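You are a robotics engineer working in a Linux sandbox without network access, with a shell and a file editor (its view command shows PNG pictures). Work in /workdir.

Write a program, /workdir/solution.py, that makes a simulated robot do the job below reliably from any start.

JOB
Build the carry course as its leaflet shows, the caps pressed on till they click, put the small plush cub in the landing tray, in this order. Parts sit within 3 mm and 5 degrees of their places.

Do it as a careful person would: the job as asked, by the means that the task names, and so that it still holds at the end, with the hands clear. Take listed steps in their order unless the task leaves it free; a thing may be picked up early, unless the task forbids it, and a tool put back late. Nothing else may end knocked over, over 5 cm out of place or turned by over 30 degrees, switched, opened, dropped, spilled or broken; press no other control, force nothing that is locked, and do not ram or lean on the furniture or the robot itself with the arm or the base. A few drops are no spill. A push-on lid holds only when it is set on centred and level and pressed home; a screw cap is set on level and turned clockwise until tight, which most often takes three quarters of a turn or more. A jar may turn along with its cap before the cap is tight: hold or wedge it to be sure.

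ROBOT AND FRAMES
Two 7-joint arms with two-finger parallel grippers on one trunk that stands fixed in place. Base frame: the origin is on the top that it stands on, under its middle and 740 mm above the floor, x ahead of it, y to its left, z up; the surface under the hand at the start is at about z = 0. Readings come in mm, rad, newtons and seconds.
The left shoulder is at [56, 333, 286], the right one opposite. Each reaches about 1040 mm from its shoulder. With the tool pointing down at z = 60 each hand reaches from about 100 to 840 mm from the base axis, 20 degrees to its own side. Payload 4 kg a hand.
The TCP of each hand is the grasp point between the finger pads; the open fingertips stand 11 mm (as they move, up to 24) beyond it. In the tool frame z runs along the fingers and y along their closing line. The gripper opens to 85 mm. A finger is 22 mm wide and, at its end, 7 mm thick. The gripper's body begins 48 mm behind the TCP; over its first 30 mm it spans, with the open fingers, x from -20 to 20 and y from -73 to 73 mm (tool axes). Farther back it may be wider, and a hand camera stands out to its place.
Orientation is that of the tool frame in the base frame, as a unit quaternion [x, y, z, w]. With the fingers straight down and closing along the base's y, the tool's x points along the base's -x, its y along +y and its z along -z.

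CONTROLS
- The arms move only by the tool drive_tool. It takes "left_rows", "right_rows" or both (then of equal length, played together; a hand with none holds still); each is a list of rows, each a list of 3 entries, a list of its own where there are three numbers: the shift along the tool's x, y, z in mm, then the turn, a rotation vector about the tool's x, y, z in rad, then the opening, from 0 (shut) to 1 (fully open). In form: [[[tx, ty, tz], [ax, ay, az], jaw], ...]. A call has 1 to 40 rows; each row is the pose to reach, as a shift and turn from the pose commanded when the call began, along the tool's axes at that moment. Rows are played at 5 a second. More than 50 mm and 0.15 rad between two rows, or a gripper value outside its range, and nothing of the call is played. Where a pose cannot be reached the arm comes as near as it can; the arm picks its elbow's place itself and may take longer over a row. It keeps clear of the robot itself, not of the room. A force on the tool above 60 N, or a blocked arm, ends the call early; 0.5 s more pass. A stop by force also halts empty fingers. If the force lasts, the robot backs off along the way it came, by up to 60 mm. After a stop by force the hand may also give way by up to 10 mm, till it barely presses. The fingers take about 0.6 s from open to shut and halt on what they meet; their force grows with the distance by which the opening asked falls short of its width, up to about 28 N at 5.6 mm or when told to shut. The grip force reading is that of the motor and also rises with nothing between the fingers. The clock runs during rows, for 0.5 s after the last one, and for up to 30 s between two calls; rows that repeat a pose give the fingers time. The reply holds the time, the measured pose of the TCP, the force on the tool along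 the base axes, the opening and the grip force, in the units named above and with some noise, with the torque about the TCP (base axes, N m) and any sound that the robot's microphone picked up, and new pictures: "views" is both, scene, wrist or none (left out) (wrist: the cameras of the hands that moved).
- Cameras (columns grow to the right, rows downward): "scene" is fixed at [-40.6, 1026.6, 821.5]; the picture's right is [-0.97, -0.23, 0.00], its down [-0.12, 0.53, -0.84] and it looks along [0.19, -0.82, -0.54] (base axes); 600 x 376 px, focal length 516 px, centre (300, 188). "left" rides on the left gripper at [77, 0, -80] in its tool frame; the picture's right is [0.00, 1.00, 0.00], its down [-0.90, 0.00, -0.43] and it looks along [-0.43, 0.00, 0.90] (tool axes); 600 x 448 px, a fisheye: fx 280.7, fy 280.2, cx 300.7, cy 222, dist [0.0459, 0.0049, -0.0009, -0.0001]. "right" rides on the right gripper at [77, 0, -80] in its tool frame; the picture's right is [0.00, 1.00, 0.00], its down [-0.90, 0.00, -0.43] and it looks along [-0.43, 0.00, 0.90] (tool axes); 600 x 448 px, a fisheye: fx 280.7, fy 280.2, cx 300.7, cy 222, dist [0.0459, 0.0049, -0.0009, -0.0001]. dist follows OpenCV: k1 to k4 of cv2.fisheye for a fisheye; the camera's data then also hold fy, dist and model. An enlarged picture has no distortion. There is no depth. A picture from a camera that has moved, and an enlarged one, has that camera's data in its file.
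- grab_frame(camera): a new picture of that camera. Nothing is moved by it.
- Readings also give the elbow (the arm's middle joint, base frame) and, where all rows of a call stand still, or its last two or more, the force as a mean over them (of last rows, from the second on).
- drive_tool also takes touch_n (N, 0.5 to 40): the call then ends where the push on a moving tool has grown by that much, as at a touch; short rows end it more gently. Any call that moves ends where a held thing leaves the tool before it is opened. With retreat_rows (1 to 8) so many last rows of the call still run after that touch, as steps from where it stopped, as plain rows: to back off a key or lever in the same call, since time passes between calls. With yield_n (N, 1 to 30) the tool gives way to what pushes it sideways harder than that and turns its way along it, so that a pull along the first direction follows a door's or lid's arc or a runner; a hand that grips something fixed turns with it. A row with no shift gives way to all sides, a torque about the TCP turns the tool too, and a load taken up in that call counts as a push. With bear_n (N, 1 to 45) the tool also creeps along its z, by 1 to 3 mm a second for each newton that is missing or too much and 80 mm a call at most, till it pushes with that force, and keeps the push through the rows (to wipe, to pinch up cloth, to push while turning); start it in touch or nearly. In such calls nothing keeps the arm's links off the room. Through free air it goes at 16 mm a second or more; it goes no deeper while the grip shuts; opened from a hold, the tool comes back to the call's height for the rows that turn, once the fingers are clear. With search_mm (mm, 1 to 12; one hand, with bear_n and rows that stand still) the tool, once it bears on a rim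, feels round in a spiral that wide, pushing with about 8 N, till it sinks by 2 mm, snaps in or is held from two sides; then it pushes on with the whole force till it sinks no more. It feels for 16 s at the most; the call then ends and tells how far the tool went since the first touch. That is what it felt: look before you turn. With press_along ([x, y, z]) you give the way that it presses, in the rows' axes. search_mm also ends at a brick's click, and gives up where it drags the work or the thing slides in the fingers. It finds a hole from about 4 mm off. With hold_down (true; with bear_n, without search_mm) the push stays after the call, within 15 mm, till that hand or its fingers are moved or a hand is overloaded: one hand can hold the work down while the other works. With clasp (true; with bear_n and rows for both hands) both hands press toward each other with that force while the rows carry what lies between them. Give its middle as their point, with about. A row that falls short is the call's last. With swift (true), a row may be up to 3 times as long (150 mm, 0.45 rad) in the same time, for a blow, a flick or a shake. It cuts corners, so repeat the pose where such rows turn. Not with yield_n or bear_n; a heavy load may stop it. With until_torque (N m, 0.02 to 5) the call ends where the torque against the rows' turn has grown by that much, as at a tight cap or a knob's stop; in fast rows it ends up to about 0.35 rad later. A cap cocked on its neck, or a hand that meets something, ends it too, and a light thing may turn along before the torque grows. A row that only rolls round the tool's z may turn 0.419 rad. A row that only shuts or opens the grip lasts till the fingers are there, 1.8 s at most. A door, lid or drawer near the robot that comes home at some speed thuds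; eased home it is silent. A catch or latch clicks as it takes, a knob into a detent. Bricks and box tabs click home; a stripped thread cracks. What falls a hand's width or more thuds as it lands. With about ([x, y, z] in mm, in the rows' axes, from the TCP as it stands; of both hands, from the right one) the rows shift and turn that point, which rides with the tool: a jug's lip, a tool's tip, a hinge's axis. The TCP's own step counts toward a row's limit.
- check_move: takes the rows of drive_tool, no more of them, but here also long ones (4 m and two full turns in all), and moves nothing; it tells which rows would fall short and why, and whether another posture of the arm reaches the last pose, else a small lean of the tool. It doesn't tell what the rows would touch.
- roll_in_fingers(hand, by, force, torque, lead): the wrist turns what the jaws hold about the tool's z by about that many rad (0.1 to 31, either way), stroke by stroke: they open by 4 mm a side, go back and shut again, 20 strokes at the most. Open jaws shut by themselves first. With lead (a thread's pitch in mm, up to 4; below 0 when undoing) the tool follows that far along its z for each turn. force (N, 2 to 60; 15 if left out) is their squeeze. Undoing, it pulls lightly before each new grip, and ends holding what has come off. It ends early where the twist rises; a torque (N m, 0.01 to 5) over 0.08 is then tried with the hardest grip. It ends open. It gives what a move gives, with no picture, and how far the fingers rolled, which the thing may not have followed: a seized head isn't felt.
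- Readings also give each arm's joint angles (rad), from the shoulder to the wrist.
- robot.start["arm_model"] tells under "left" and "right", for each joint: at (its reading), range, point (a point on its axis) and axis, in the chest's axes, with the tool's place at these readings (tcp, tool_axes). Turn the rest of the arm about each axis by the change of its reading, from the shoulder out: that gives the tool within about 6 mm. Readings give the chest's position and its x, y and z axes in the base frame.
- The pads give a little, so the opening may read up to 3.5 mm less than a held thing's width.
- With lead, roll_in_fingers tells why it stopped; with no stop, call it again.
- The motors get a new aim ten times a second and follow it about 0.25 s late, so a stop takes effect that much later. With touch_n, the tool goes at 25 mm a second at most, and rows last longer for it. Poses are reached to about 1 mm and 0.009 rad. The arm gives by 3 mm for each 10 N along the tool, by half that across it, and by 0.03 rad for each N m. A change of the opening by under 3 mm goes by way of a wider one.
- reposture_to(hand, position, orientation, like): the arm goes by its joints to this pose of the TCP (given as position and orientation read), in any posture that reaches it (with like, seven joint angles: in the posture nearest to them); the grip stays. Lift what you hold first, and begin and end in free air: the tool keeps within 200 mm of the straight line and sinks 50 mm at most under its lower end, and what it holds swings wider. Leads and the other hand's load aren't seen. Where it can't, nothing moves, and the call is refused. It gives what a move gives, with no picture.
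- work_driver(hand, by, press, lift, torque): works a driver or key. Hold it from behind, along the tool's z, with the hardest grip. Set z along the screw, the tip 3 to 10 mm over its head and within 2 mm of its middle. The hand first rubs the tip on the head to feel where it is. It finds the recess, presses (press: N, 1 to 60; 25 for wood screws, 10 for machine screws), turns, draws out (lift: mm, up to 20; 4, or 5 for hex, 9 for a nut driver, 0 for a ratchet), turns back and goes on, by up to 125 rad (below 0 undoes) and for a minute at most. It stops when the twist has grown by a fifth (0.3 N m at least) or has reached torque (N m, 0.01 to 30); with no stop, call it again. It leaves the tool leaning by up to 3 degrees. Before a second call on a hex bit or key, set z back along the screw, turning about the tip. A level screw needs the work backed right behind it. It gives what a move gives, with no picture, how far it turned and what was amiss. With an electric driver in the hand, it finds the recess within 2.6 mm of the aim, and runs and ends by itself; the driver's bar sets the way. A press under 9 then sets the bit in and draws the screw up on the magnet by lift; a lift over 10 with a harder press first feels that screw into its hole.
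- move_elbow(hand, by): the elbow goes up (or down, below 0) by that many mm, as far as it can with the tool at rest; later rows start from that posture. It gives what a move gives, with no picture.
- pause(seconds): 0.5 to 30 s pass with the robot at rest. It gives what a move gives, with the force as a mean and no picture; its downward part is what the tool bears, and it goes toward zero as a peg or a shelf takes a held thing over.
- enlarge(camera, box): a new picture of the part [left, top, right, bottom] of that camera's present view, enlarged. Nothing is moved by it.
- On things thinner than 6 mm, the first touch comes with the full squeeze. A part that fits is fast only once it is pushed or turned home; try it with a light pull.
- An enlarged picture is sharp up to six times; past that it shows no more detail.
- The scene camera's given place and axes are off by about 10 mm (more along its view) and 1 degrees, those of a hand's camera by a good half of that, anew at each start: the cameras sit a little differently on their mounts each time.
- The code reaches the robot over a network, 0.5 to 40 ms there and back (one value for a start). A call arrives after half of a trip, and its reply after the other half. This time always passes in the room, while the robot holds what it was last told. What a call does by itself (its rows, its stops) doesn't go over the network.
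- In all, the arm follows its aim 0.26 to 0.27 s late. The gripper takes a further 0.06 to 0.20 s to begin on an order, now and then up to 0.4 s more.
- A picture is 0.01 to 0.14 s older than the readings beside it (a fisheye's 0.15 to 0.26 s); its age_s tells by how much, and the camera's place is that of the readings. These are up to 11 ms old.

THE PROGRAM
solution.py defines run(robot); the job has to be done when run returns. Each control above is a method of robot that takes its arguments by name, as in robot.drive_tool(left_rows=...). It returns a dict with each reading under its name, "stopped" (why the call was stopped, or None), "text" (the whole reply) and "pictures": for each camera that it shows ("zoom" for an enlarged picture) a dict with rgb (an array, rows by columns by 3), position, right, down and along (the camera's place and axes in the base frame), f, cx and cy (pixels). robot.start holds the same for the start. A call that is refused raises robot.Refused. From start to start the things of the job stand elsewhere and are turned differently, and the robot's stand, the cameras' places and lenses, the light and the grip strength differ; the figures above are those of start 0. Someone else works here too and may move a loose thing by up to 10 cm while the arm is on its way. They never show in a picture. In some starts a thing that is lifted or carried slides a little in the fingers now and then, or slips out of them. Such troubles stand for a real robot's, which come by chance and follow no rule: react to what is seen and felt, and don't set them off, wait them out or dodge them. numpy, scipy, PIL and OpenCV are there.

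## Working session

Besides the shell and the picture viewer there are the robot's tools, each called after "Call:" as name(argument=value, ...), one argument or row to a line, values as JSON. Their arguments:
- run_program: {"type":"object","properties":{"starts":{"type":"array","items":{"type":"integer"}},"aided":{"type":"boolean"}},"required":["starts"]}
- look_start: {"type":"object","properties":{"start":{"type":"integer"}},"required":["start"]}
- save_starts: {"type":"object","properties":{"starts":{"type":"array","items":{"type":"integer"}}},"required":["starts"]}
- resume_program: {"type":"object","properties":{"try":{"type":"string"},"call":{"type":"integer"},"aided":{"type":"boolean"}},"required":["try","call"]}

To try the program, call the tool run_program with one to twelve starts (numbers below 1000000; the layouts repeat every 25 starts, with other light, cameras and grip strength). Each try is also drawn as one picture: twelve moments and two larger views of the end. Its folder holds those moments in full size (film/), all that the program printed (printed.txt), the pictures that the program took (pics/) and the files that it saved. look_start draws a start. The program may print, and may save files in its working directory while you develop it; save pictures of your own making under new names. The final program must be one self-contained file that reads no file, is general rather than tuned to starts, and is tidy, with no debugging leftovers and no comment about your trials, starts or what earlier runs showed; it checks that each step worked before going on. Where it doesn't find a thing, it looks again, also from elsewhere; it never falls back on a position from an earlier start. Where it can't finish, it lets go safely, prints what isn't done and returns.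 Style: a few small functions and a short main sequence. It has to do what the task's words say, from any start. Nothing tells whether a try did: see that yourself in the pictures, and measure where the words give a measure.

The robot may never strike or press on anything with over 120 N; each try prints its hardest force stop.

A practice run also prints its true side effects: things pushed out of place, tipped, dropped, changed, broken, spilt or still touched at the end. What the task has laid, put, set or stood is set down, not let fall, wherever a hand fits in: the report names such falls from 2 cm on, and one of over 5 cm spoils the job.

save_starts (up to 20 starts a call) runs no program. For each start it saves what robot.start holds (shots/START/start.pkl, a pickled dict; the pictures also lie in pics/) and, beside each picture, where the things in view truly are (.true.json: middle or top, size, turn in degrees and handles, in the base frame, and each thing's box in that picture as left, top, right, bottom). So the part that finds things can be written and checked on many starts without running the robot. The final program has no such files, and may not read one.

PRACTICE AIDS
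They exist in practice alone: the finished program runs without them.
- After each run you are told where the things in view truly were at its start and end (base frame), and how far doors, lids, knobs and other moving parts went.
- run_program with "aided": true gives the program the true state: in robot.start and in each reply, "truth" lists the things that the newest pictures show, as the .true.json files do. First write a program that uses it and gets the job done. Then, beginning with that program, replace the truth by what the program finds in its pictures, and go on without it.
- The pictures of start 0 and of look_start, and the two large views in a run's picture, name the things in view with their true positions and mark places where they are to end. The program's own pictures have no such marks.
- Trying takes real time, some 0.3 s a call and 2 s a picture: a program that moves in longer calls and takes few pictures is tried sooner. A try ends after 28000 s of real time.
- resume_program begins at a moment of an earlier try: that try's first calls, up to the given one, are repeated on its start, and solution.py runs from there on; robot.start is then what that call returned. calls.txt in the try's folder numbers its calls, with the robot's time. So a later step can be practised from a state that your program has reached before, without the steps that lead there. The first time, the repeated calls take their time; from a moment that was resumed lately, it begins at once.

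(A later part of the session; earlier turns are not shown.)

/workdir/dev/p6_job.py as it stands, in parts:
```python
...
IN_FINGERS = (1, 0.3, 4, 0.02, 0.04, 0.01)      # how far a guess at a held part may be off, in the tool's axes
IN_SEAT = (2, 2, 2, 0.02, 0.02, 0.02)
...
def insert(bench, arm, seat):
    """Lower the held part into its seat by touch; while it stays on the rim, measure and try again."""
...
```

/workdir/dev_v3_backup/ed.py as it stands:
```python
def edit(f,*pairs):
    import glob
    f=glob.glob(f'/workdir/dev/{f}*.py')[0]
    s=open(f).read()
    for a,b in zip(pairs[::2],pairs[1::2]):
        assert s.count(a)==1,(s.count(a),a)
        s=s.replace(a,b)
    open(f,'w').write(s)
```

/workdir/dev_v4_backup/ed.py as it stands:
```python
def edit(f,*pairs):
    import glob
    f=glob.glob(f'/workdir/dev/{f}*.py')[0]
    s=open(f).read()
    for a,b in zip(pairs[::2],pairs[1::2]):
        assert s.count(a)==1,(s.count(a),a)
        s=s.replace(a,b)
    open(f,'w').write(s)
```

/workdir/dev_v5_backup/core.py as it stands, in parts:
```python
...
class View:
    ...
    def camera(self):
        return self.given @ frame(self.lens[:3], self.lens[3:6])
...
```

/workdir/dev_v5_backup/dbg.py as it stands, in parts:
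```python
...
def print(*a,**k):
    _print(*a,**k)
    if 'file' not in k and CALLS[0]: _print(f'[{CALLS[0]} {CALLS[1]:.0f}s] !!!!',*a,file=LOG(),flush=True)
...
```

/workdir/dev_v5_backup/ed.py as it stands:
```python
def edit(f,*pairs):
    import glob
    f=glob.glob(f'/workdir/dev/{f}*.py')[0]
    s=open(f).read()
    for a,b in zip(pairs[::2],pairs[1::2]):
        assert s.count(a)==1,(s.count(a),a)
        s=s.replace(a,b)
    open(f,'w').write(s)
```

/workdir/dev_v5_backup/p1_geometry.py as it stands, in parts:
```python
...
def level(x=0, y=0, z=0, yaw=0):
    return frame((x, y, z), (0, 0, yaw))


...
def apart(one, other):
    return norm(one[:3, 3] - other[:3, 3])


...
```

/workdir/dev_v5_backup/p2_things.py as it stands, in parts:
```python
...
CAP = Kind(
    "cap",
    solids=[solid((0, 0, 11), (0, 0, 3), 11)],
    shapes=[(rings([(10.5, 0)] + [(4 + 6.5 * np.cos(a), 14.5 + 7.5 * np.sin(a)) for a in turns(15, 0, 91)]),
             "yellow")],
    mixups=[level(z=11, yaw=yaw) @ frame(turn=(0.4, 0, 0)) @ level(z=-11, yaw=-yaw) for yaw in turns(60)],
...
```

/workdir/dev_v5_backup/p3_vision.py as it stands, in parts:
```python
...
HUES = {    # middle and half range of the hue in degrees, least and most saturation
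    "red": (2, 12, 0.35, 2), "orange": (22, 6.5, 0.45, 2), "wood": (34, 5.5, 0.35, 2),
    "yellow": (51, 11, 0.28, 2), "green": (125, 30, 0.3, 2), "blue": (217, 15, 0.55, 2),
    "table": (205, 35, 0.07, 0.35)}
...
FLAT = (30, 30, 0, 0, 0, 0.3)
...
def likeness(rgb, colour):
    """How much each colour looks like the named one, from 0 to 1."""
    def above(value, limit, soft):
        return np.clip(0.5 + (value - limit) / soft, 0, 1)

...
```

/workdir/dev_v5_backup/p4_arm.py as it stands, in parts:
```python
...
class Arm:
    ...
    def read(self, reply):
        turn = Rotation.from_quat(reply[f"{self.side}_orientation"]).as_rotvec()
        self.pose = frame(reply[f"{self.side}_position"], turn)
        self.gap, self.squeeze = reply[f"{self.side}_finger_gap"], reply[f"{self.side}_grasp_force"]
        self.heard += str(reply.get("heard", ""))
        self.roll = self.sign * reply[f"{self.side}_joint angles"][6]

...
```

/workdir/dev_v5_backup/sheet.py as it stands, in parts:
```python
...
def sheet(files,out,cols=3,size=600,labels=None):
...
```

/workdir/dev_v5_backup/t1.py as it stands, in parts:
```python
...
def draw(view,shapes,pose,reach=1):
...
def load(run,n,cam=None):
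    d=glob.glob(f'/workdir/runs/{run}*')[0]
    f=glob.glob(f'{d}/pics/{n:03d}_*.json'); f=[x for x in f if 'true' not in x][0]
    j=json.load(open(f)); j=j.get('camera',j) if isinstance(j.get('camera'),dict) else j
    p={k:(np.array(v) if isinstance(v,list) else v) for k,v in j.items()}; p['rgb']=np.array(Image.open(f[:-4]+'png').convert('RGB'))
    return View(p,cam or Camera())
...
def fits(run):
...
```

```bash
cd /workdir; grep -n '!!!!' runs/030_start213/log.txt | head -3; awk '/does not sit in its place/{print NR; exit}' runs/030_start213/log.txt; N=$(awk '/does not sit in its place/{print NR; exit}' runs/030_start213/log.txt); sed -n "$((N-22)),$((N+50))p" runs/030_start213/log.txt | cut -c1-200
```

```text
123:[233 337s] !!!! the cap does not sit in its place; trying again
161:[303 430s] !!!! the cap is no longer where it was; trying again
177:[338 491s] !!!! the cap is no longer where it was; trying again
123
[201 295s] sight cap (206.0,328.8,0.0 y-0.0 t0.0)
[201 295s] sight cub (321.0,126.0,16.0 y96.0 t0.0)
[203 299s]   first cap (426.0,204.0,0.0 y-0.0 t0.0) (424.4,204.8,1.5 y-0.0 t3.0) 1.0
[207 304s] located cap (424.9,204.3,3.1 y-0.0 t1.2) 0.96 (425.1,204.1,0.0 y-0.0 t0.0) 0.88
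[207 304s] offers [('right', 26, 21.9), ('left', 26, 22.0)]
[208 304s] chosen left 22.0 (419.6,202.6,34.4 y-165.0 t24.0) (373.0,1.5,167.4 y165.0 t24.0) 27
[212 311s]    drive left {'touch_n': 8} [395.1, 195.7, 88.2] F [-0.4, -0.3, 0.0] gap 26.9  
[214 312s] measure cap (425.1,204.1,0.0 y-0.0 t0.0) -> (425.0,204.0,0.0 y-0.0 t0.0) 1.0
[215 314s]    drive left {'touch_n': 6} [401.4, 198.4, 74.9] F [-0.5, -0.5, 0.6] gap 26.9  
[216 316s]    drive left {'touch_n': 4} [418.7, 202.8, 35.3] F [-0.2, -0.3, 1.0] gap 26.6  
[218 318s] measure cap (425.0,204.0,0.0 y-0.0 t0.0) -> (424.8,203.6,0.0 y-0.0 t0.0) 0.75
[219 319s] gripped (419.4,202.0,34.5 y-165.1 t23.8) 20.5 40.8 0.14
[223 325s]    drive left {'touch_n': 8} [373.2, 2.1, 206.5] F [-0.5, 0.6, -0.8] gap 20.5  
[225 326s] measure cap (378.5,0.7,172.0 y-29.7 t0.2) -> (376.3,1.0,166.6 y-29.7 t3.2) 0.56
[226 327s]    drive left {'touch_n': 6} [373.4, 1.9, 206.3] F [-0.1, -0.3, 0.1] gap 20.5  
[227 328s]    drive left {'touch_n': 6} [373.5, 1.7, 188.3] F [-0.5, -0.1, -1.0] gap 20.5  
[227 328s] entry (373.2,1.5,172.6 y164.9 t26.9) (373.5,1.7,188.3 y164.9 t26.9)
[228 330s]    drive left {'touch_n': 6} [374.0, 1.2, 179.9] F [-0.4, -0.2, 1.8] gap 20.5 row 8 (left hand): the force on the tool changed by as much as was as 
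[229 333s]    drive left {'touch_n': 25} [376.2, -1.1, 172.4] F [3.4, 0.1, 16.5] gap 19.9  
[230 334s]    drive left {} [376.5, -1.1, 173.1] F [0.3, -1.1, 1.2] gap 37.2  thud
[233 337s] measure cap (378.5,0.0,133.0 y-30.0 t0.0) -> (378.5,0.0,133.0 y-30.0 t0.0) 0.0
[233 337s] seated None
[233 337s] !!!! the cap does not sit in its place; trying again
[236 342s]    drive left {'touch_n': 15} [326.3, 14.6, 260.5] F [0.5, 0.1, 0.2] gap 51.3  
[242 348s] sight book (630.0,339.0,0.0 y3.0 t0.0)
[242 348s] sight cap (206.1,329.4,0.0 y-0.0 t0.0)
[242 348s] sight cap (386.4,-70.4,16.0 y-0.0 t0.0)
[242 348s] sight cub (321.0,126.0,16.0 y96.0 t0.0)
[244 352s]   first cap (378.5,0.0,133.0 y-30.0 t0.0) (378.5,0.0,133.0 y-30.0 t0.0) 0.0
[246 353s]   first cap (424.8,203.6,0.0 y-0.0 t0.0) (424.8,203.6,0.0 y-0.0 t0.0) 0.0
[248 354s]   first cap (207.0,330.0,0.0 y-0.0 t0.0) (203.0,329.8,-3.9 y-0.1 t4.5) 0.97
[252 359s] located cap (207.7,326.7,4.3 y0.0 t0.5) 0.97 (205.5,327.9,0.0 y-0.0 t0.0) 0.73
[252 359s] offers [('right', 60, 11.9), ('left', 60, 12.9)]
[253 359s] chosen left 12.89 (211.0,326.4,34.4 y165.0 t24.0) (373.0,-1.5,167.4 y15.0 t24.0) 37
[257 366s]    drive left {'touch_n': 8} [234.7, 319.4, 89.9] F [-0.8, -0.1, -0.3] gap 37.2  
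[259 367s] measure cap (205.5,327.9,0.0 y-0.0 t0.0) -> (205.8,327.0,0.0 y-0.0 t0.0) 1.0
[260 368s]    drive left {'touch_n': 6} [229.0, 320.5, 75.7] F [-1.2, -1.0, -0.6] gap 37.2  
[261 371s]    drive left {'touch_n': 4} [212.0, 325.4, 34.0] F [0.3, -0.1, 0.1] gap 37.2  
[263 372s] measure cap (205.8,327.0,0.0 y-0.0 t0.0) -> (206.2,326.9,0.0 y-0.0 t0.0) 0.78
[264 373s] gripped (212.2,325.0,34.1 y165.0 t24.0) 20.3 41.1 0.24
[269 382s]    drive left {'touch_n': 8} [372.5, -2.3, 206.4] F [0.1, -0.2, -0.5] gap 19.7  
[271 383s] measure cap (378.7,-0.7,172.3 y-149.7 t0.3) -> (380.4,-0.2,170.6 y-149.7 t0.6) 0.89
[272 384s]    drive left {'touch_n': 6} [372.0, -3.1, 206.3] F [-0.3, 0.8, -0.9] gap 19.7  
[273 386s]    drive left {'touch_n': 6} [370.5, -2.4, 183.9] F [-0.4, -0.6, 0.3] gap 19.7  
[273 386s] entry (370.9,-2.0,168.7 y15.0 t23.5) (370.5,-2.4,183.9 y15.3 t23.5)
[274 388s]    drive left {'touch_n': 6} [371.6, -2.3, 168.2] F [0.1, 0.8, 0.8] gap 19.7 row 11 (left hand): the force on the tool changed by as much as was a snap
[278 392s] measure cap (378.5,0.0,133.0 y-150.0 t0.0) -> (378.6,-0.3,133.0 y-150.0 t0.1) 0.87
[278 392s] seated (378.6,-0.3,133.0 y-150.0 t0.1)
[284 403s] sight book (630.0,339.0,0.0 y3.0 t0.0)
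[284 403s] sight cap (385.7,-70.8,16.0 y-0.0 t0.0)
[284 403s] sight cub (321.0,126.0,16.0 y96.0 t0.0)
[286 408s]   first cap (384.0,-72.0,16.0 y-0.0 t0.0) (387.8,-65.9,19.2 y-114.9 t82.8) 0.94
[290 412s] located cap (389.9,-61.5,26.6 y-114.8 t76.9) 0.55 (389.3,-62.5,29.0 y-116.1 t78.0) 0.49
[290 412s] offers [('right', 0, None), ('left', 2, 25.7)]
[291 412s] chosen left 25.68 (379.2,-80.6,45.1 y63.9 t35.2) (116.7,-180.2,25.6 y-180.0 t49.0) 27
[296 423s]    drive left {'touch_n': 8} [361.0, -108.6, 94.3] F [0.1, -0.9, -0.8] gap 27.0  
[298 424s] measure cap (389.3,-62.5,29.0 y-116.1 t78.0) -> (387.3,-65.6,29.0 y-113.0 t78.0) 0.46
[299 425s]    drive left {'touch_n': 6} [365.2, -105.6, 82.1] F [0.3, -0.6, -0.1] gap 27.0  
[301 429s]    drive left {'touch_n': 4} [378.7, -84.5, 45.0] F [0.2, 0.1, 0.3] gap 27.0  
[303 430s] measure cap (387.3,-65.6,29.0 y-113.0 t78.0) -> (384.3,-71.7,29.0 y-106.4 t78.0) 0.13
[303 430s] !!!! the cap is no longer where it was; trying again
[306 435s]    drive left {'touch_n': 15} [363.9, -109.3, 85.8] F [-0.3, -0.1, 0.5] gap 41.4  
[312 445s] sight book (630.0,339.0,0.0 y3.0 t0.0)
[312 445s] sight cap (386.6,-70.5,16.0 y-0.0 t0.0)
[312 445s] sight cub (321.0,126.0,16.0 y96.0 t0.0)
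[314 449s]   first cap (384.0,-72.0,16.0 y-0.0 t0.0) (388.8,-64.5,21.4 y-114.8 t81.9) 0.94
[318 454s] located cap (389.8,-62.5,24.6 y-115.1 t78.1) 0.53 (389.8,-62.3,26.5 y-115.4 t90.0) 0.5
[318 454s] offers [('right', 2, 24.9), ('left', 6, 27.1)]
[322 465s]    no 24.92 (382.5,-77.6,46.6 y64.6 t23.0) True False
[322 465s]    no 24.93 (382.5,-77.6,46.6 y64.6 t23.0) True False
[327 476s] chosen left 27.1 (380.4,-82.2,43.7 y64.6 t37.0) (138.9,-175.4,29.5 y30.0 t35.0) 37
[332 484s]    drive left {'touch_n': 8} [364.8, -114.4, 92.0] F [-0.4, 1.1, 0.4] gap 37.7  
[334 486s] measure cap (389.8,-62.3,26.5 y-115.4 t90.0) -> (388.7,-63.5,26.5 y-113.7 t90.0) 0.51
```

```bash
cd /workdir; cat dev/t22.py dev/t15.py; sed -n 1,40p dev/t1.py
```

```text
exec(open('dev/t5.py').read())
run=sys.argv[1]; ims=[];lab=[]
for c in map(int,sys.argv[2:]):
    n=picno(run,c); f=glob.glob(f'runs/{run}/pics/{n:03d}_*.png')[0]
    ims.append(f); lab.append(f'{c} '+f.split('/')[-1])
sheet(ims,'v/a.png',3,600,lab)
exec(open('dev/t1.py').read())
run=sys.argv[1]; calls=[int(a) for a in sys.argv[2:]]
F=fits(run); ims=[];lab=[]
for c in calls:
    es=[e for e in F if e['call']==c]
    if not es: continue
    e=es[0]
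    for v in e['views']():
        ims.append(draw(v,KINDS[e['kind']].shapes,e['out'][0])); lab.append(f"{c} {e['kind']} {show(e['out'][0])} {e['out'][1]:.2f}")
sheet(ims,'/workdir/v/a.png',int(__import__("os").environ.get("C",4)),int(__import__("os").environ.get("S",360)),lab)
import sys,pickle,time,json; sys.path.insert(0,'dev')
exec(''.join(open(f'dev/{n}.py').read() for n in ('p1_geometry','p2_things','p3_vision','p4_arm','p5_scene','p6_job','dbg')))
np.set_printoptions(suppress=True,linewidth=200,precision=2)
from sheet import sheet
def draw(view,shapes,pose,reach=1):
    im=view.data['rgb'].copy(); m=np.isnan(view.rgb[...,0]); im[m]=im[m]//2+np.uint8([0,0,60])
    for s in shapes:
        e=edges(view,*s,pose,reach); uv=view.project(apply(pose,e[:,:3]))
        for u,r in zip(uv,e):
            ok=r[7] and norm(u-r[3:5])<max(1,0.5*view.data['f']/apart(view.eye(),pose))
            cv2.circle(im,tuple(np.round(u).astype(int)),1,(0,255,0) if ok else (255,0,255),-1)
    return im

from PIL import Image
import glob
def load(run,n,cam=None):
    d=glob.glob(f'/workdir/runs/{run}*')[0]
    f=glob.glob(f'{d}/pics/{n:03d}_*.json'); f=[x for x in f if 'true' not in x][0]
    j=json.load(open(f)); j=j.get('camera',j) if isinstance(j.get('camera'),dict) else j
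    p={k:(np.array(v) if isinstance(v,list) else v) for k,v in j.items()}; p['rgb']=np.array(Image.open(f[:-4]+'png').convert('RGB'))
    return View(p,cam or Camera())
KINDS={k.name:k for k in (BOARD,HOLDER,POST,BAR,CAP,TRAY)}
def mk(p,c):
    v=View({**p,'rgb':cv2.imdecode(p['rgb'],1)},c)
    for b in p.get('blank',[]): v.blank(b)
    return v
def fits(run):
    out=[]
    for d in sorted(glob.glob(f'/workdir/runs/{run}*/fits.pkl')):
        for e in pickle.load(open(d,'rb')):
            c=Camera(); c.gain=e['gain']; c.error=e['error'].copy(); e['cam']=c; e['run']=d.split('/')[-2]
            e['views']=lambda e=e,c=c:[mk(p,c) for p in e['pics']]
            out.append(e)
    return out
```

```bash
cd /workdir; C=4 S=400 python3 dev/t15.py 030_start213 214 218 225 233 271 286 290 298 303; grep -E "located cap|first cap|measure cap|gripped|!!!!" runs/030_start213/log.txt | tail -40 | cut -c1-170
```

```text
[489 718s] located cap (389.9,-62.2,24.8 y-115.8 t77.6) 0.55 (389.9,-62.4,26.5 y-115.6 t90.0) 0.47
[505 750s] measure cap (389.9,-62.4,26.5 y-115.6 t90.0) -> (388.8,-63.4,26.5 y-113.8 t90.0) 0.51
[509 755s] measure cap (388.8,-63.4,26.5 y-113.8 t90.0) -> (388.4,-64.0,26.5 y-114.2 t90.0) 0.21
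[509 755s] !!!! the cap is no longer where it was; trying again
[524 773s]   first cap (384.0,-72.0,16.0 y-0.0 t0.0) (388.3,-65.1,20.0 y-114.8 t80.8) 0.97
[528 778s] located cap (389.8,-62.4,24.7 y-115.6 t77.9) 0.53 (389.7,-62.3,26.5 y-116.4 t90.0) 0.45
[540 801s] measure cap (389.8,-62.4,24.7 y-115.6 t77.9) -> (389.2,-63.1,24.7 y-115.0 t77.9) 0.72
[544 806s] measure cap (389.2,-63.1,24.7 y-115.0 t77.9) -> (389.2,-62.3,24.7 y-114.0 t77.9) 0.21
[544 806s] !!!! the cap is no longer where it was; trying again
[557 835s]   first cap (387.0,-69.0,16.0 y-0.0 t0.0) (388.1,-65.7,19.4 y-115.1 t83.6) 0.94
[561 840s] located cap (389.9,-62.0,25.4 y-115.5 t77.9) 0.5 (389.6,-62.4,29.0 y-115.5 t78.0) 0.49
[569 853s] measure cap (389.6,-62.4,29.0 y-115.5 t78.0) -> (387.7,-65.9,29.0 y-114.8 t78.0) 0.38
[574 859s] measure cap (387.7,-65.9,29.0 y-114.8 t78.0) -> (384.0,-70.5,29.0 y-107.7 t78.0) 0.16
[574 859s] !!!! the cap is no longer where it was; trying again
[585 878s]   first cap (384.0,-72.0,16.0 y-0.0 t0.0) (388.2,-66.1,19.1 y-115.4 t82.9) 0.96
[589 882s] located cap (389.8,-62.7,24.7 y-115.6 t78.8) 0.56 (389.8,-62.6,26.5 y-115.8 t90.0) 0.47
[605 913s] measure cap (389.8,-62.6,26.5 y-115.8 t90.0) -> (388.8,-63.5,26.5 y-113.7 t90.0) 0.49
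[610 919s] measure cap (388.8,-63.5,26.5 y-113.7 t90.0) -> (388.4,-64.8,26.5 y-114.8 t90.0) 0.22
[610 919s] !!!! the cap is no longer where it was; trying again
[625 938s]   first cap (387.0,-72.0,16.0 y-0.0 t0.0) (388.2,-66.0,19.2 y-114.5 t81.8) 0.93
[629 942s] located cap (389.9,-62.1,25.5 y-114.4 t77.5) 0.55 (389.8,-62.6,26.5 y-115.4 t90.0) 0.47
[645 974s] measure cap (389.8,-62.6,26.5 y-115.4 t90.0) -> (388.8,-63.6,26.5 y-113.7 t90.0) 0.51
[649 979s] measure cap (388.8,-63.6,26.5 y-113.7 t90.0) -> (388.1,-64.5,26.5 y-113.6 t90.0) 0.27
[649 979s] !!!! the cap is no longer where it was; trying again
[664 998s]   first cap (384.0,-72.0,16.0 y-0.0 t0.0) (388.1,-66.1,18.8 y-115.6 t82.1) 0.91
[668 1001s] located cap (389.2,-63.6,22.9 y-115.7 t78.0) 0.52 (389.6,-62.6,26.5 y-115.9 t90.0) 0.43
[679 1022s] measure cap (389.2,-63.6,22.9 y-115.7 t78.0) -> (388.9,-63.8,22.9 y-115.0 t78.0) 0.79
[683 1027s] measure cap (388.9,-63.8,22.9 y-115.0 t78.0) -> (388.2,-64.3,22.9 y-114.3 t78.0) 0.55
[684 1028s] gripped (382.0,-80.4,44.1 y-115.2 t25.1) 20.6 40.7 0.11
[688 1033s] measure cap (383.5,-76.9,119.8 y-114.3 t78.0) -> (383.6,-76.4,118.6 y-114.0 t78.9) 0.63
[708 1067s]   first cap (135.0,66.0,0.0 y-0.0 t0.0) (131.8,63.6,-2.1 y-0.0 t1.4) 0.99
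[712 1071s] located cap (134.4,64.3,1.2 y-0.0 t0.3) 0.98 (133.5,64.0,0.0 y-0.0 t0.0) 0.99
[719 1081s] measure cap (133.5,64.0,0.0 y-0.0 t0.0) -> (134.0,64.2,0.0 y-0.0 t0.0) 1.0
[723 1086s] measure cap (134.0,64.2,0.0 y-0.0 t0.0) -> (134.1,64.3,0.0 y-0.0 t0.0) 0.77
[724 1087s] gripped (136.9,64.8,33.0 y-164.7 t11.8) 20.4 40.8 0.26
[730 1093s] measure cap (262.3,-0.5,172.0 y-29.7 t0.1) -> (262.4,-0.8,172.0 y-29.7 t0.4) 0.88
[737 1102s] measure cap (262.5,-0.1,133.0 y-30.0 t0.0) -> (262.2,-0.1,133.0 y-30.0 t0.2) 0.75
[763 1136s] gripped (332.8,-334.3,32.6 y-75.2 t0.3) 2.8 36.5 0.2
[794 1188s] gripped (318.9,113.6,56.6 y-84.1 t0.2) 12.3 10.0 -0.4
[805 1207s] !!!! The course is built and the cub lies in the tray.
```

View /workdir/v/a.png

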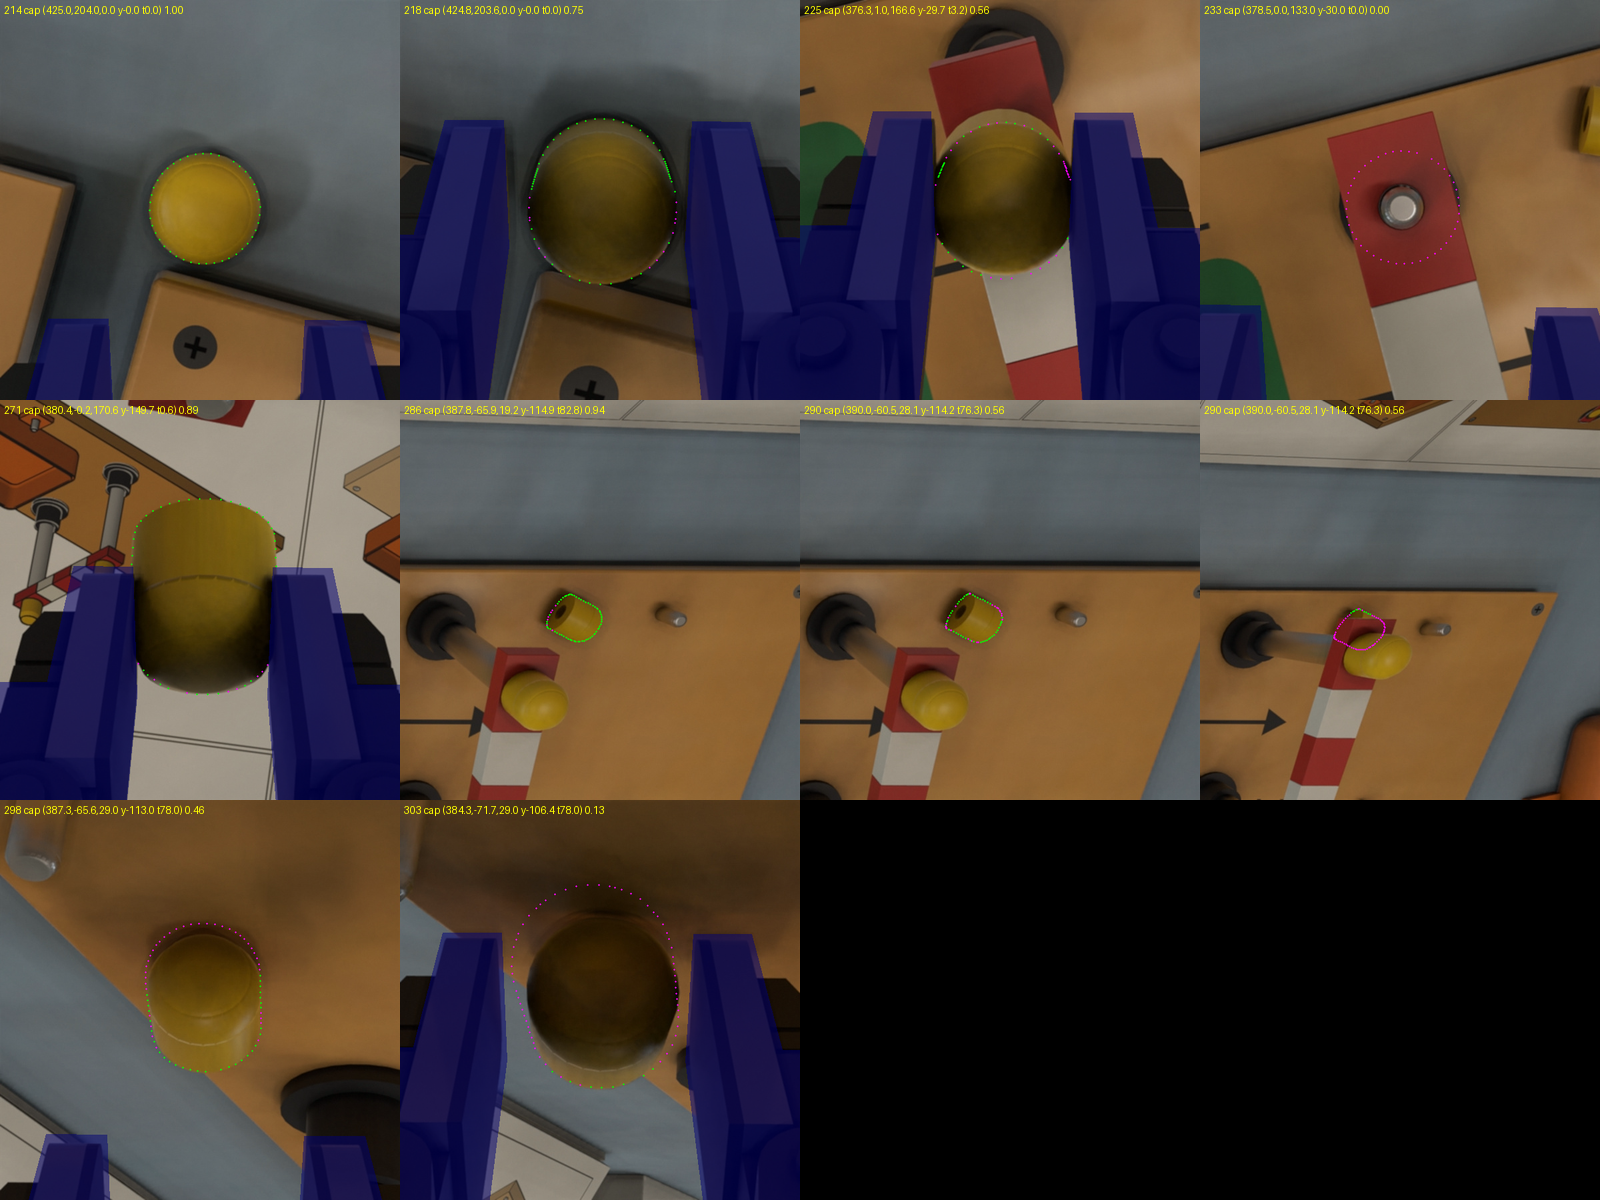

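```bash
cd /workdir; cat > dev/t25.py <<'EOF'
exec(open('dev/t1.py').read())
F=fits(sys.argv[1]); ims=[];lab=[]
for c in map(int,sys.argv[2:]):
    e=[e for e in F if e['call']==c][0]; v=e['views']()[0]
    rgb=v.rgb*v.camera.gain
    h,s,val=cv2.split(cv2.cvtColor(np.nan_to_num(rgb),cv2.COLOR_RGB2HSV))
    ims+= [np.clip(np.nan_to_num(rgb),0,255).astype(np.uint8), cv2.applyColorMap(np.clip((h-20)*255/40,0,255).astype(np.uint8),cv2.COLORMAP_JET)[...,::-1].copy(),
      cv2.applyColorMap(np.clip(s*255,0,255).astype(np.uint8),cv2.COLORMAP_JET)[...,::-1].copy(), np.dstack([(likeness(rgb,'yellow')*255).astype(np.uint8)]*3)]
    lab+=[f'{c} gain {np.round(v.camera.gain,2)}','hue 20..60','sat','yellow']
sheet(ims,'/workdir/v/a.png',4,350,lab)
EOF
python3 dev/t25.py 030_start213 225 298 303 271
echo; for d in runs/02[0-6]_* runs/030_* runs/01[5-9]_*; do [ -f $d/log.txt ] && echo "$(basename $d) snaps $(grep -c snap $d/log.txt) capseats $(grep -E 'seated \(.*,13[0-9]\.[0-9] ' $d/log.txt | wc -l)"; done | awk '{print $3,$5}' | sort | uniq -c
```

```text
     25 0 0
      6 1 1
     41 2 2
```

View /workdir/v/a.png

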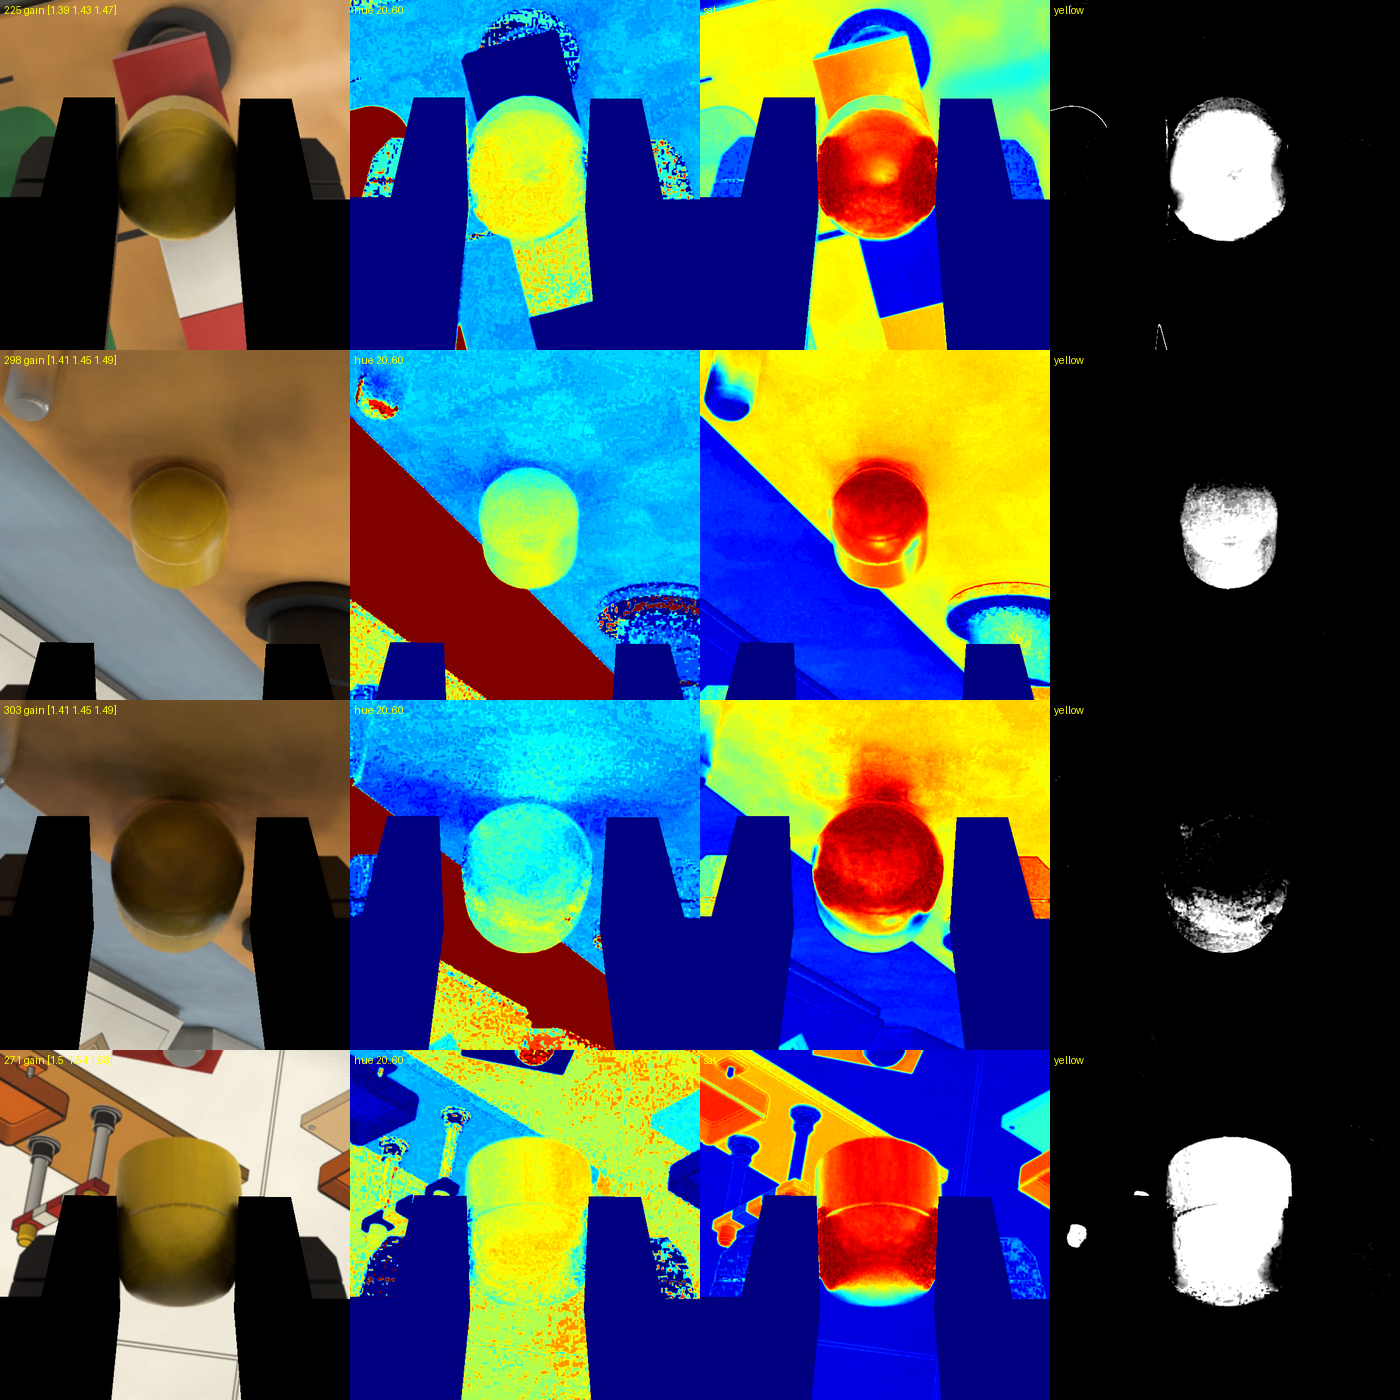

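```bash
cd /workdir; cat > /tmp/e2.py <<'EOF'
import sys
sys.path.insert(0,'dev')
from ed import edit
edit('p3_','''HUES = {    # middle and half range of the hue in degrees, least and most saturation
    "red": (2, 12, 0.35, 2), "orange": (22, 6.5, 0.45, 2), "wood": (34, 5.5, 0.35, 2),
    "yellow": (51, 11, 0.28, 2), "green": (125, 30, 0.3, 2), "blue": (217, 15, 0.55, 2),
    "table": (205, 35, 0.07, 0.35)}
''','''HUES = {    # middle, half range and softness of the hue in degrees, least and most saturation
    "red": (2, 12, 4, 0.35, 2), "orange": (22, 6.5, 4, 0.45, 2), "wood": (34, 5.5, 4, 0.35, 2),
    "yellow": (51, 11, 4, 0.28, 2), "yellowish": (51, 15, 12, 0.28, 2), "green": (125, 30, 4, 0.3, 2),
    "blue": (217, 15, 4, 0.55, 2), "table": (205, 35, 4, 0.07, 0.35)}
''','''    middle, spread, least, most = HUES[colour]
    return (above(spread, abs((hue - middle + 180) % 360 - 180), 4)''','''    middle, spread, soft, least, most = HUES[colour]
    return (above(spread, abs((hue - middle + 180) % 360 - 180), soft)''')
EOF
python3 /tmp/e2.py
cat > dev/t26.py <<'EOF'
exec(open('dev/t1.py').read())
best_fit=_best
V={'old':(51,11,4,0.28,2),'a':(51,15,12,0.28,2),'b':(51,15,8,0.28,2),'c':(51,16,12,0.28,2),'d':(51,15,16,0.28,2)}
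out=[]
for run in sys.argv[1:]:
  for d in sorted(glob.glob(f'runs/{run}*/fits.pkl')):
    for e in fits(d.split('/')[1]):
        if e['kind']!='cap' or 'guesses' not in e or e['run']!=d.split('/')[1]: continue
        sl=tuple(e['slack'])
        typ='hand' if sl==IN_FINGERS else 'seat' if sl==IN_SEAT else 'confirm' if sl==FLAT and len(e['pics'])==1 else None
        if not typ: continue
        vs=e['views'](); r={}
        for k,h in V.items():
            HUES['yellow']=h
            r[k]=best_fit(vs,CAP,e['guesses'],e['slack'],e['pivot'],e['reach'])
        out.append((e['run'],e['call'],typ,e['guesses'][0],r))
pickle.dump(out,open('/tmp/t26_%s.pkl'%sys.argv[1],'wb'))
EOF
(time python3 dev/t26.py 030 ) 2>&1 | tail -4 & (time python3 dev/t26.py 026 02[0-3] ) 2>&1 | tail -4; wait
cat > dev/t27.py <<'EOF'
exec(open('dev/t1.py').read())
out=sum((pickle.load(open(f,'rb')) for f in glob.glob('/tmp/t26_*.pkl')),[])
mid=lambda p:p@level(z=11)
for typ in ('hand','confirm','seat'):
    es=[o for o in out if o[2]==typ]
    print(typ,len(es))
    for k in es[0][4]:
        s=np.array([o[4][k][1] for o in es]); d=np.array([apart(mid(o[4][k][0]),mid(o[3])) for o in es])
        print('  ',k,'share pct 2,5,10,25,50',np.percentile(s,[2,5,10,25,50]),'n<.3',(s<.3).sum(),'dev 50,90,97,max',np.percentile(d,[50,90,97,100]))
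for o in out:
    if o[2]=='hand' and max(apart(mid(r[0]),mid(o[3])) for r in o[4].values())>2:
        print(o[0],o[1],[(k,round(float(apart(mid(r[0]),mid(o[3]))),1),round(float(r[1]),2)) for k,r in o[4].items()])
EOF
python3 dev/t27.py
```

```text
real	0m15.347s
user	0m15.159s
sys	0m0.144s

real	0m34.328s
user	0m33.853s
sys	0m0.228s
hand 118
   old share pct 2,5,10,25,50 [0.31 0.33 0.37 0.58 0.74] n<.3 0 dev 50,90,97,max [0.62 1.56 2.9  8.08]
   a share pct 2,5,10,25,50 [0.39 0.4  0.46 0.7  0.85] n<.3 0 dev 50,90,97,max [0.82 1.76 2.56 4.19]
   b share pct 2,5,10,25,50 [0.4  0.41 0.44 0.71 0.86] n<.3 0 dev 50,90,97,max [0.83 1.75 2.58 3.65]
   c share pct 2,5,10,25,50 [0.4  0.4  0.49 0.7  0.86] n<.3 0 dev 50,90,97,max [0.81 1.82 2.38 3.65]
   d share pct 2,5,10,25,50 [0.39 0.4  0.43 0.68 0.84] n<.3 1 dev 50,90,97,max [ 0.84  1.83  2.49 18.72]
confirm 197
   old share pct 2,5,10,25,50 [0.12 0.24 0.33 0.63 0.8 ] n<.3 17 dev 50,90,97,max [0.58 2.18 5.35 8.06]
   a share pct 2,5,10,25,50 [0.23 0.3  0.52 0.75 0.85] n<.3 13 dev 50,90,97,max [0.52 1.93 5.68 8.07]
   b share pct 2,5,10,25,50 [0.24 0.3  0.5  0.75 0.85] n<.3 10 dev 50,90,97,max [0.52 1.93 4.57 8.07]
   c share pct 2,5,10,25,50 [0.26 0.31 0.5  0.75 0.87] n<.3 9 dev 50,90,97,max [0.51 2.1  4.45 8.07]
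   d share pct 2,5,10,25,50 [0.22 0.3  0.48 0.75 0.84] n<.3 10 dev 50,90,97,max [0.58 2.38 5.48 8.07]
seat 55
   old share pct 2,5,10,25,50 [0.63 0.66 0.69 0.72 0.75] n<.3 1 dev 50,90,97,max [0.51 0.79 0.87 1.1 ]
   a share pct 2,5,10,25,50 [0.82 0.85 0.89 0.96 1.  ] n<.3 1 dev 50,90,97,max [0.57 0.91 1.1  1.15]
   b share pct 2,5,10,25,50 [0.81 0.84 0.88 0.97 1.  ] n<.3 1 dev 50,90,97,max [0.57 0.89 1.15 1.22]
   c share pct 2,5,10,25,50 [0.87 0.91 0.93 0.98 1.  ] n<.3 1 dev 50,90,97,max [0.58 0.88 1.08 1.15]
   d share pct 2,5,10,25,50 [0.85 0.87 0.9  0.96 1.  ] n<.3 1 dev 50,90,97,max [0.58 0.87 1.07 1.1 ]
030_start202 358 [('old', 2.0, 0.53), ('a', 4.2, 0.67), ('b', 3.0, 0.72), ('c', 1.8, 0.68), ('d', 1.7, 0.66)]
030_start213 225 [('old', 8.1, 0.53), ('a', 0.9, 0.67), ('b', 0.9, 0.7), ('c', 0.9, 0.7), ('d', 0.9, 0.65)]
030_start213 271 [('old', 2.0, 0.78), ('a', 2.4, 0.91), ('b', 2.5, 0.93), ('c', 2.5, 0.93), ('d', 1.6, 0.86)]
030_start215 209 [('old', 2.4, 0.72), ('a', 0.6, 0.88), ('b', 0.6, 0.86), ('c', 0.6, 0.88), ('d', 2.3, 0.89)]
030_start216 639 [('old', 3.8, 0.78), ('a', 3.7, 0.94), ('b', 3.7, 0.94), ('c', 3.7, 0.94), ('d', 3.7, 0.94)]
026_start161 427 [('old', 5.5, 0.36), ('a', 1.7, 0.32), ('b', 1.6, 0.32), ('c', 1.6, 0.32), ('d', 18.7, 0.28)]
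023_start111 311 [('old', 3.1, 0.83), ('a', 2.1, 0.98), ('b', 2.1, 0.98), ('c', 2.1, 0.98), ('d', 2.1, 0.98)]
023_start111 700 [('old', 0.5, 0.4), ('a', 2.3, 0.62), ('b', 2.2, 0.56), ('c', 2.3, 0.65), ('d', 2.0, 0.54)]
023_start111 711 [('old', 2.1, 0.67), ('a', 1.9, 0.84), ('b', 1.8, 0.8), ('c', 1.8, 0.84), ('d', 1.9, 0.84)]
023_start111 815 [('old', 0.5, 0.45), ('a', 2.1, 0.59), ('b', 2.2, 0.59), ('c', 2.1, 0.59), ('d', 2.1, 0.59)]
023_start111 835 [('old', 1.4, 0.58), ('a', 2.2, 0.86), ('b', 2.3, 0.88), ('c', 2.2, 0.91), ('d', 2.3, 0.88)]
023_start111 943 [('old', 0.7, 0.51), ('a', 2.4, 0.72), ('b', 1.3, 0.55), ('c', 2.1, 0.62), ('d', 2.2, 0.69)]
023_start134 440 [('old', 2.7, 0.92), ('a', 2.7, 1.0), ('b', 2.7, 1.0), ('c', 2.7, 1.0), ('d', 2.7, 1.0)]
023_start136 426 [('old', 2.7, 0.59), ('a', 2.8, 0.55), ('b', 2.8, 0.55), ('c', 2.9, 0.64), ('d', 2.8, 0.55)]
```

```bash
cd /workdir; sed -i 's/"yellowish": (51, 15, 12, 0.28, 2)/"yellowish": (51, 16, 12, 0.28, 2)/' dev/p3_vision.py; python3 - <<'EOF'
import sys
sys.path.insert(0,'dev')
from ed import edit
edit('p2_','''             "yellow")],''','''             "yellowish")],''')
EOF
cat > dev/t28.py <<'EOF'
exec(open('dev/t1.py').read())
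out=sum((pickle.load(open(f,'rb')) for f in glob.glob('/tmp/t26_*.pkl')),[])
mid=lambda p:p@level(z=11)
hand=[o for o in out if o[2]=='hand']
pick=sorted(hand,key=lambda o:o[4]['c'][1])[:5]+sorted(hand,key=lambda o:-apart(mid(o[4]['c'][0]),mid(o[3])))[:5]+sorted([o for o in out if o[2]=='confirm'],key=lambda o:o[4]['c'][1])[:10]
ims=[];lab=[]
for o in pick:
    e=[e for e in fits(o[0]) if e['call']==o[1]][0]
    ims.append(draw(e['views']()[0],CAP.shapes,o[4]['c'][0])); lab.append(f"{o[0]} {o[1]} {o[2]} {o[4]['c'][1]:.2f} d{apart(mid(o[4]['c'][0]),mid(o[3])):.1f}")
sheet(ims,'/workdir/v/a.png',5,300,lab)
EOF
python3 dev/t28.py
```

```text
(no output)
```

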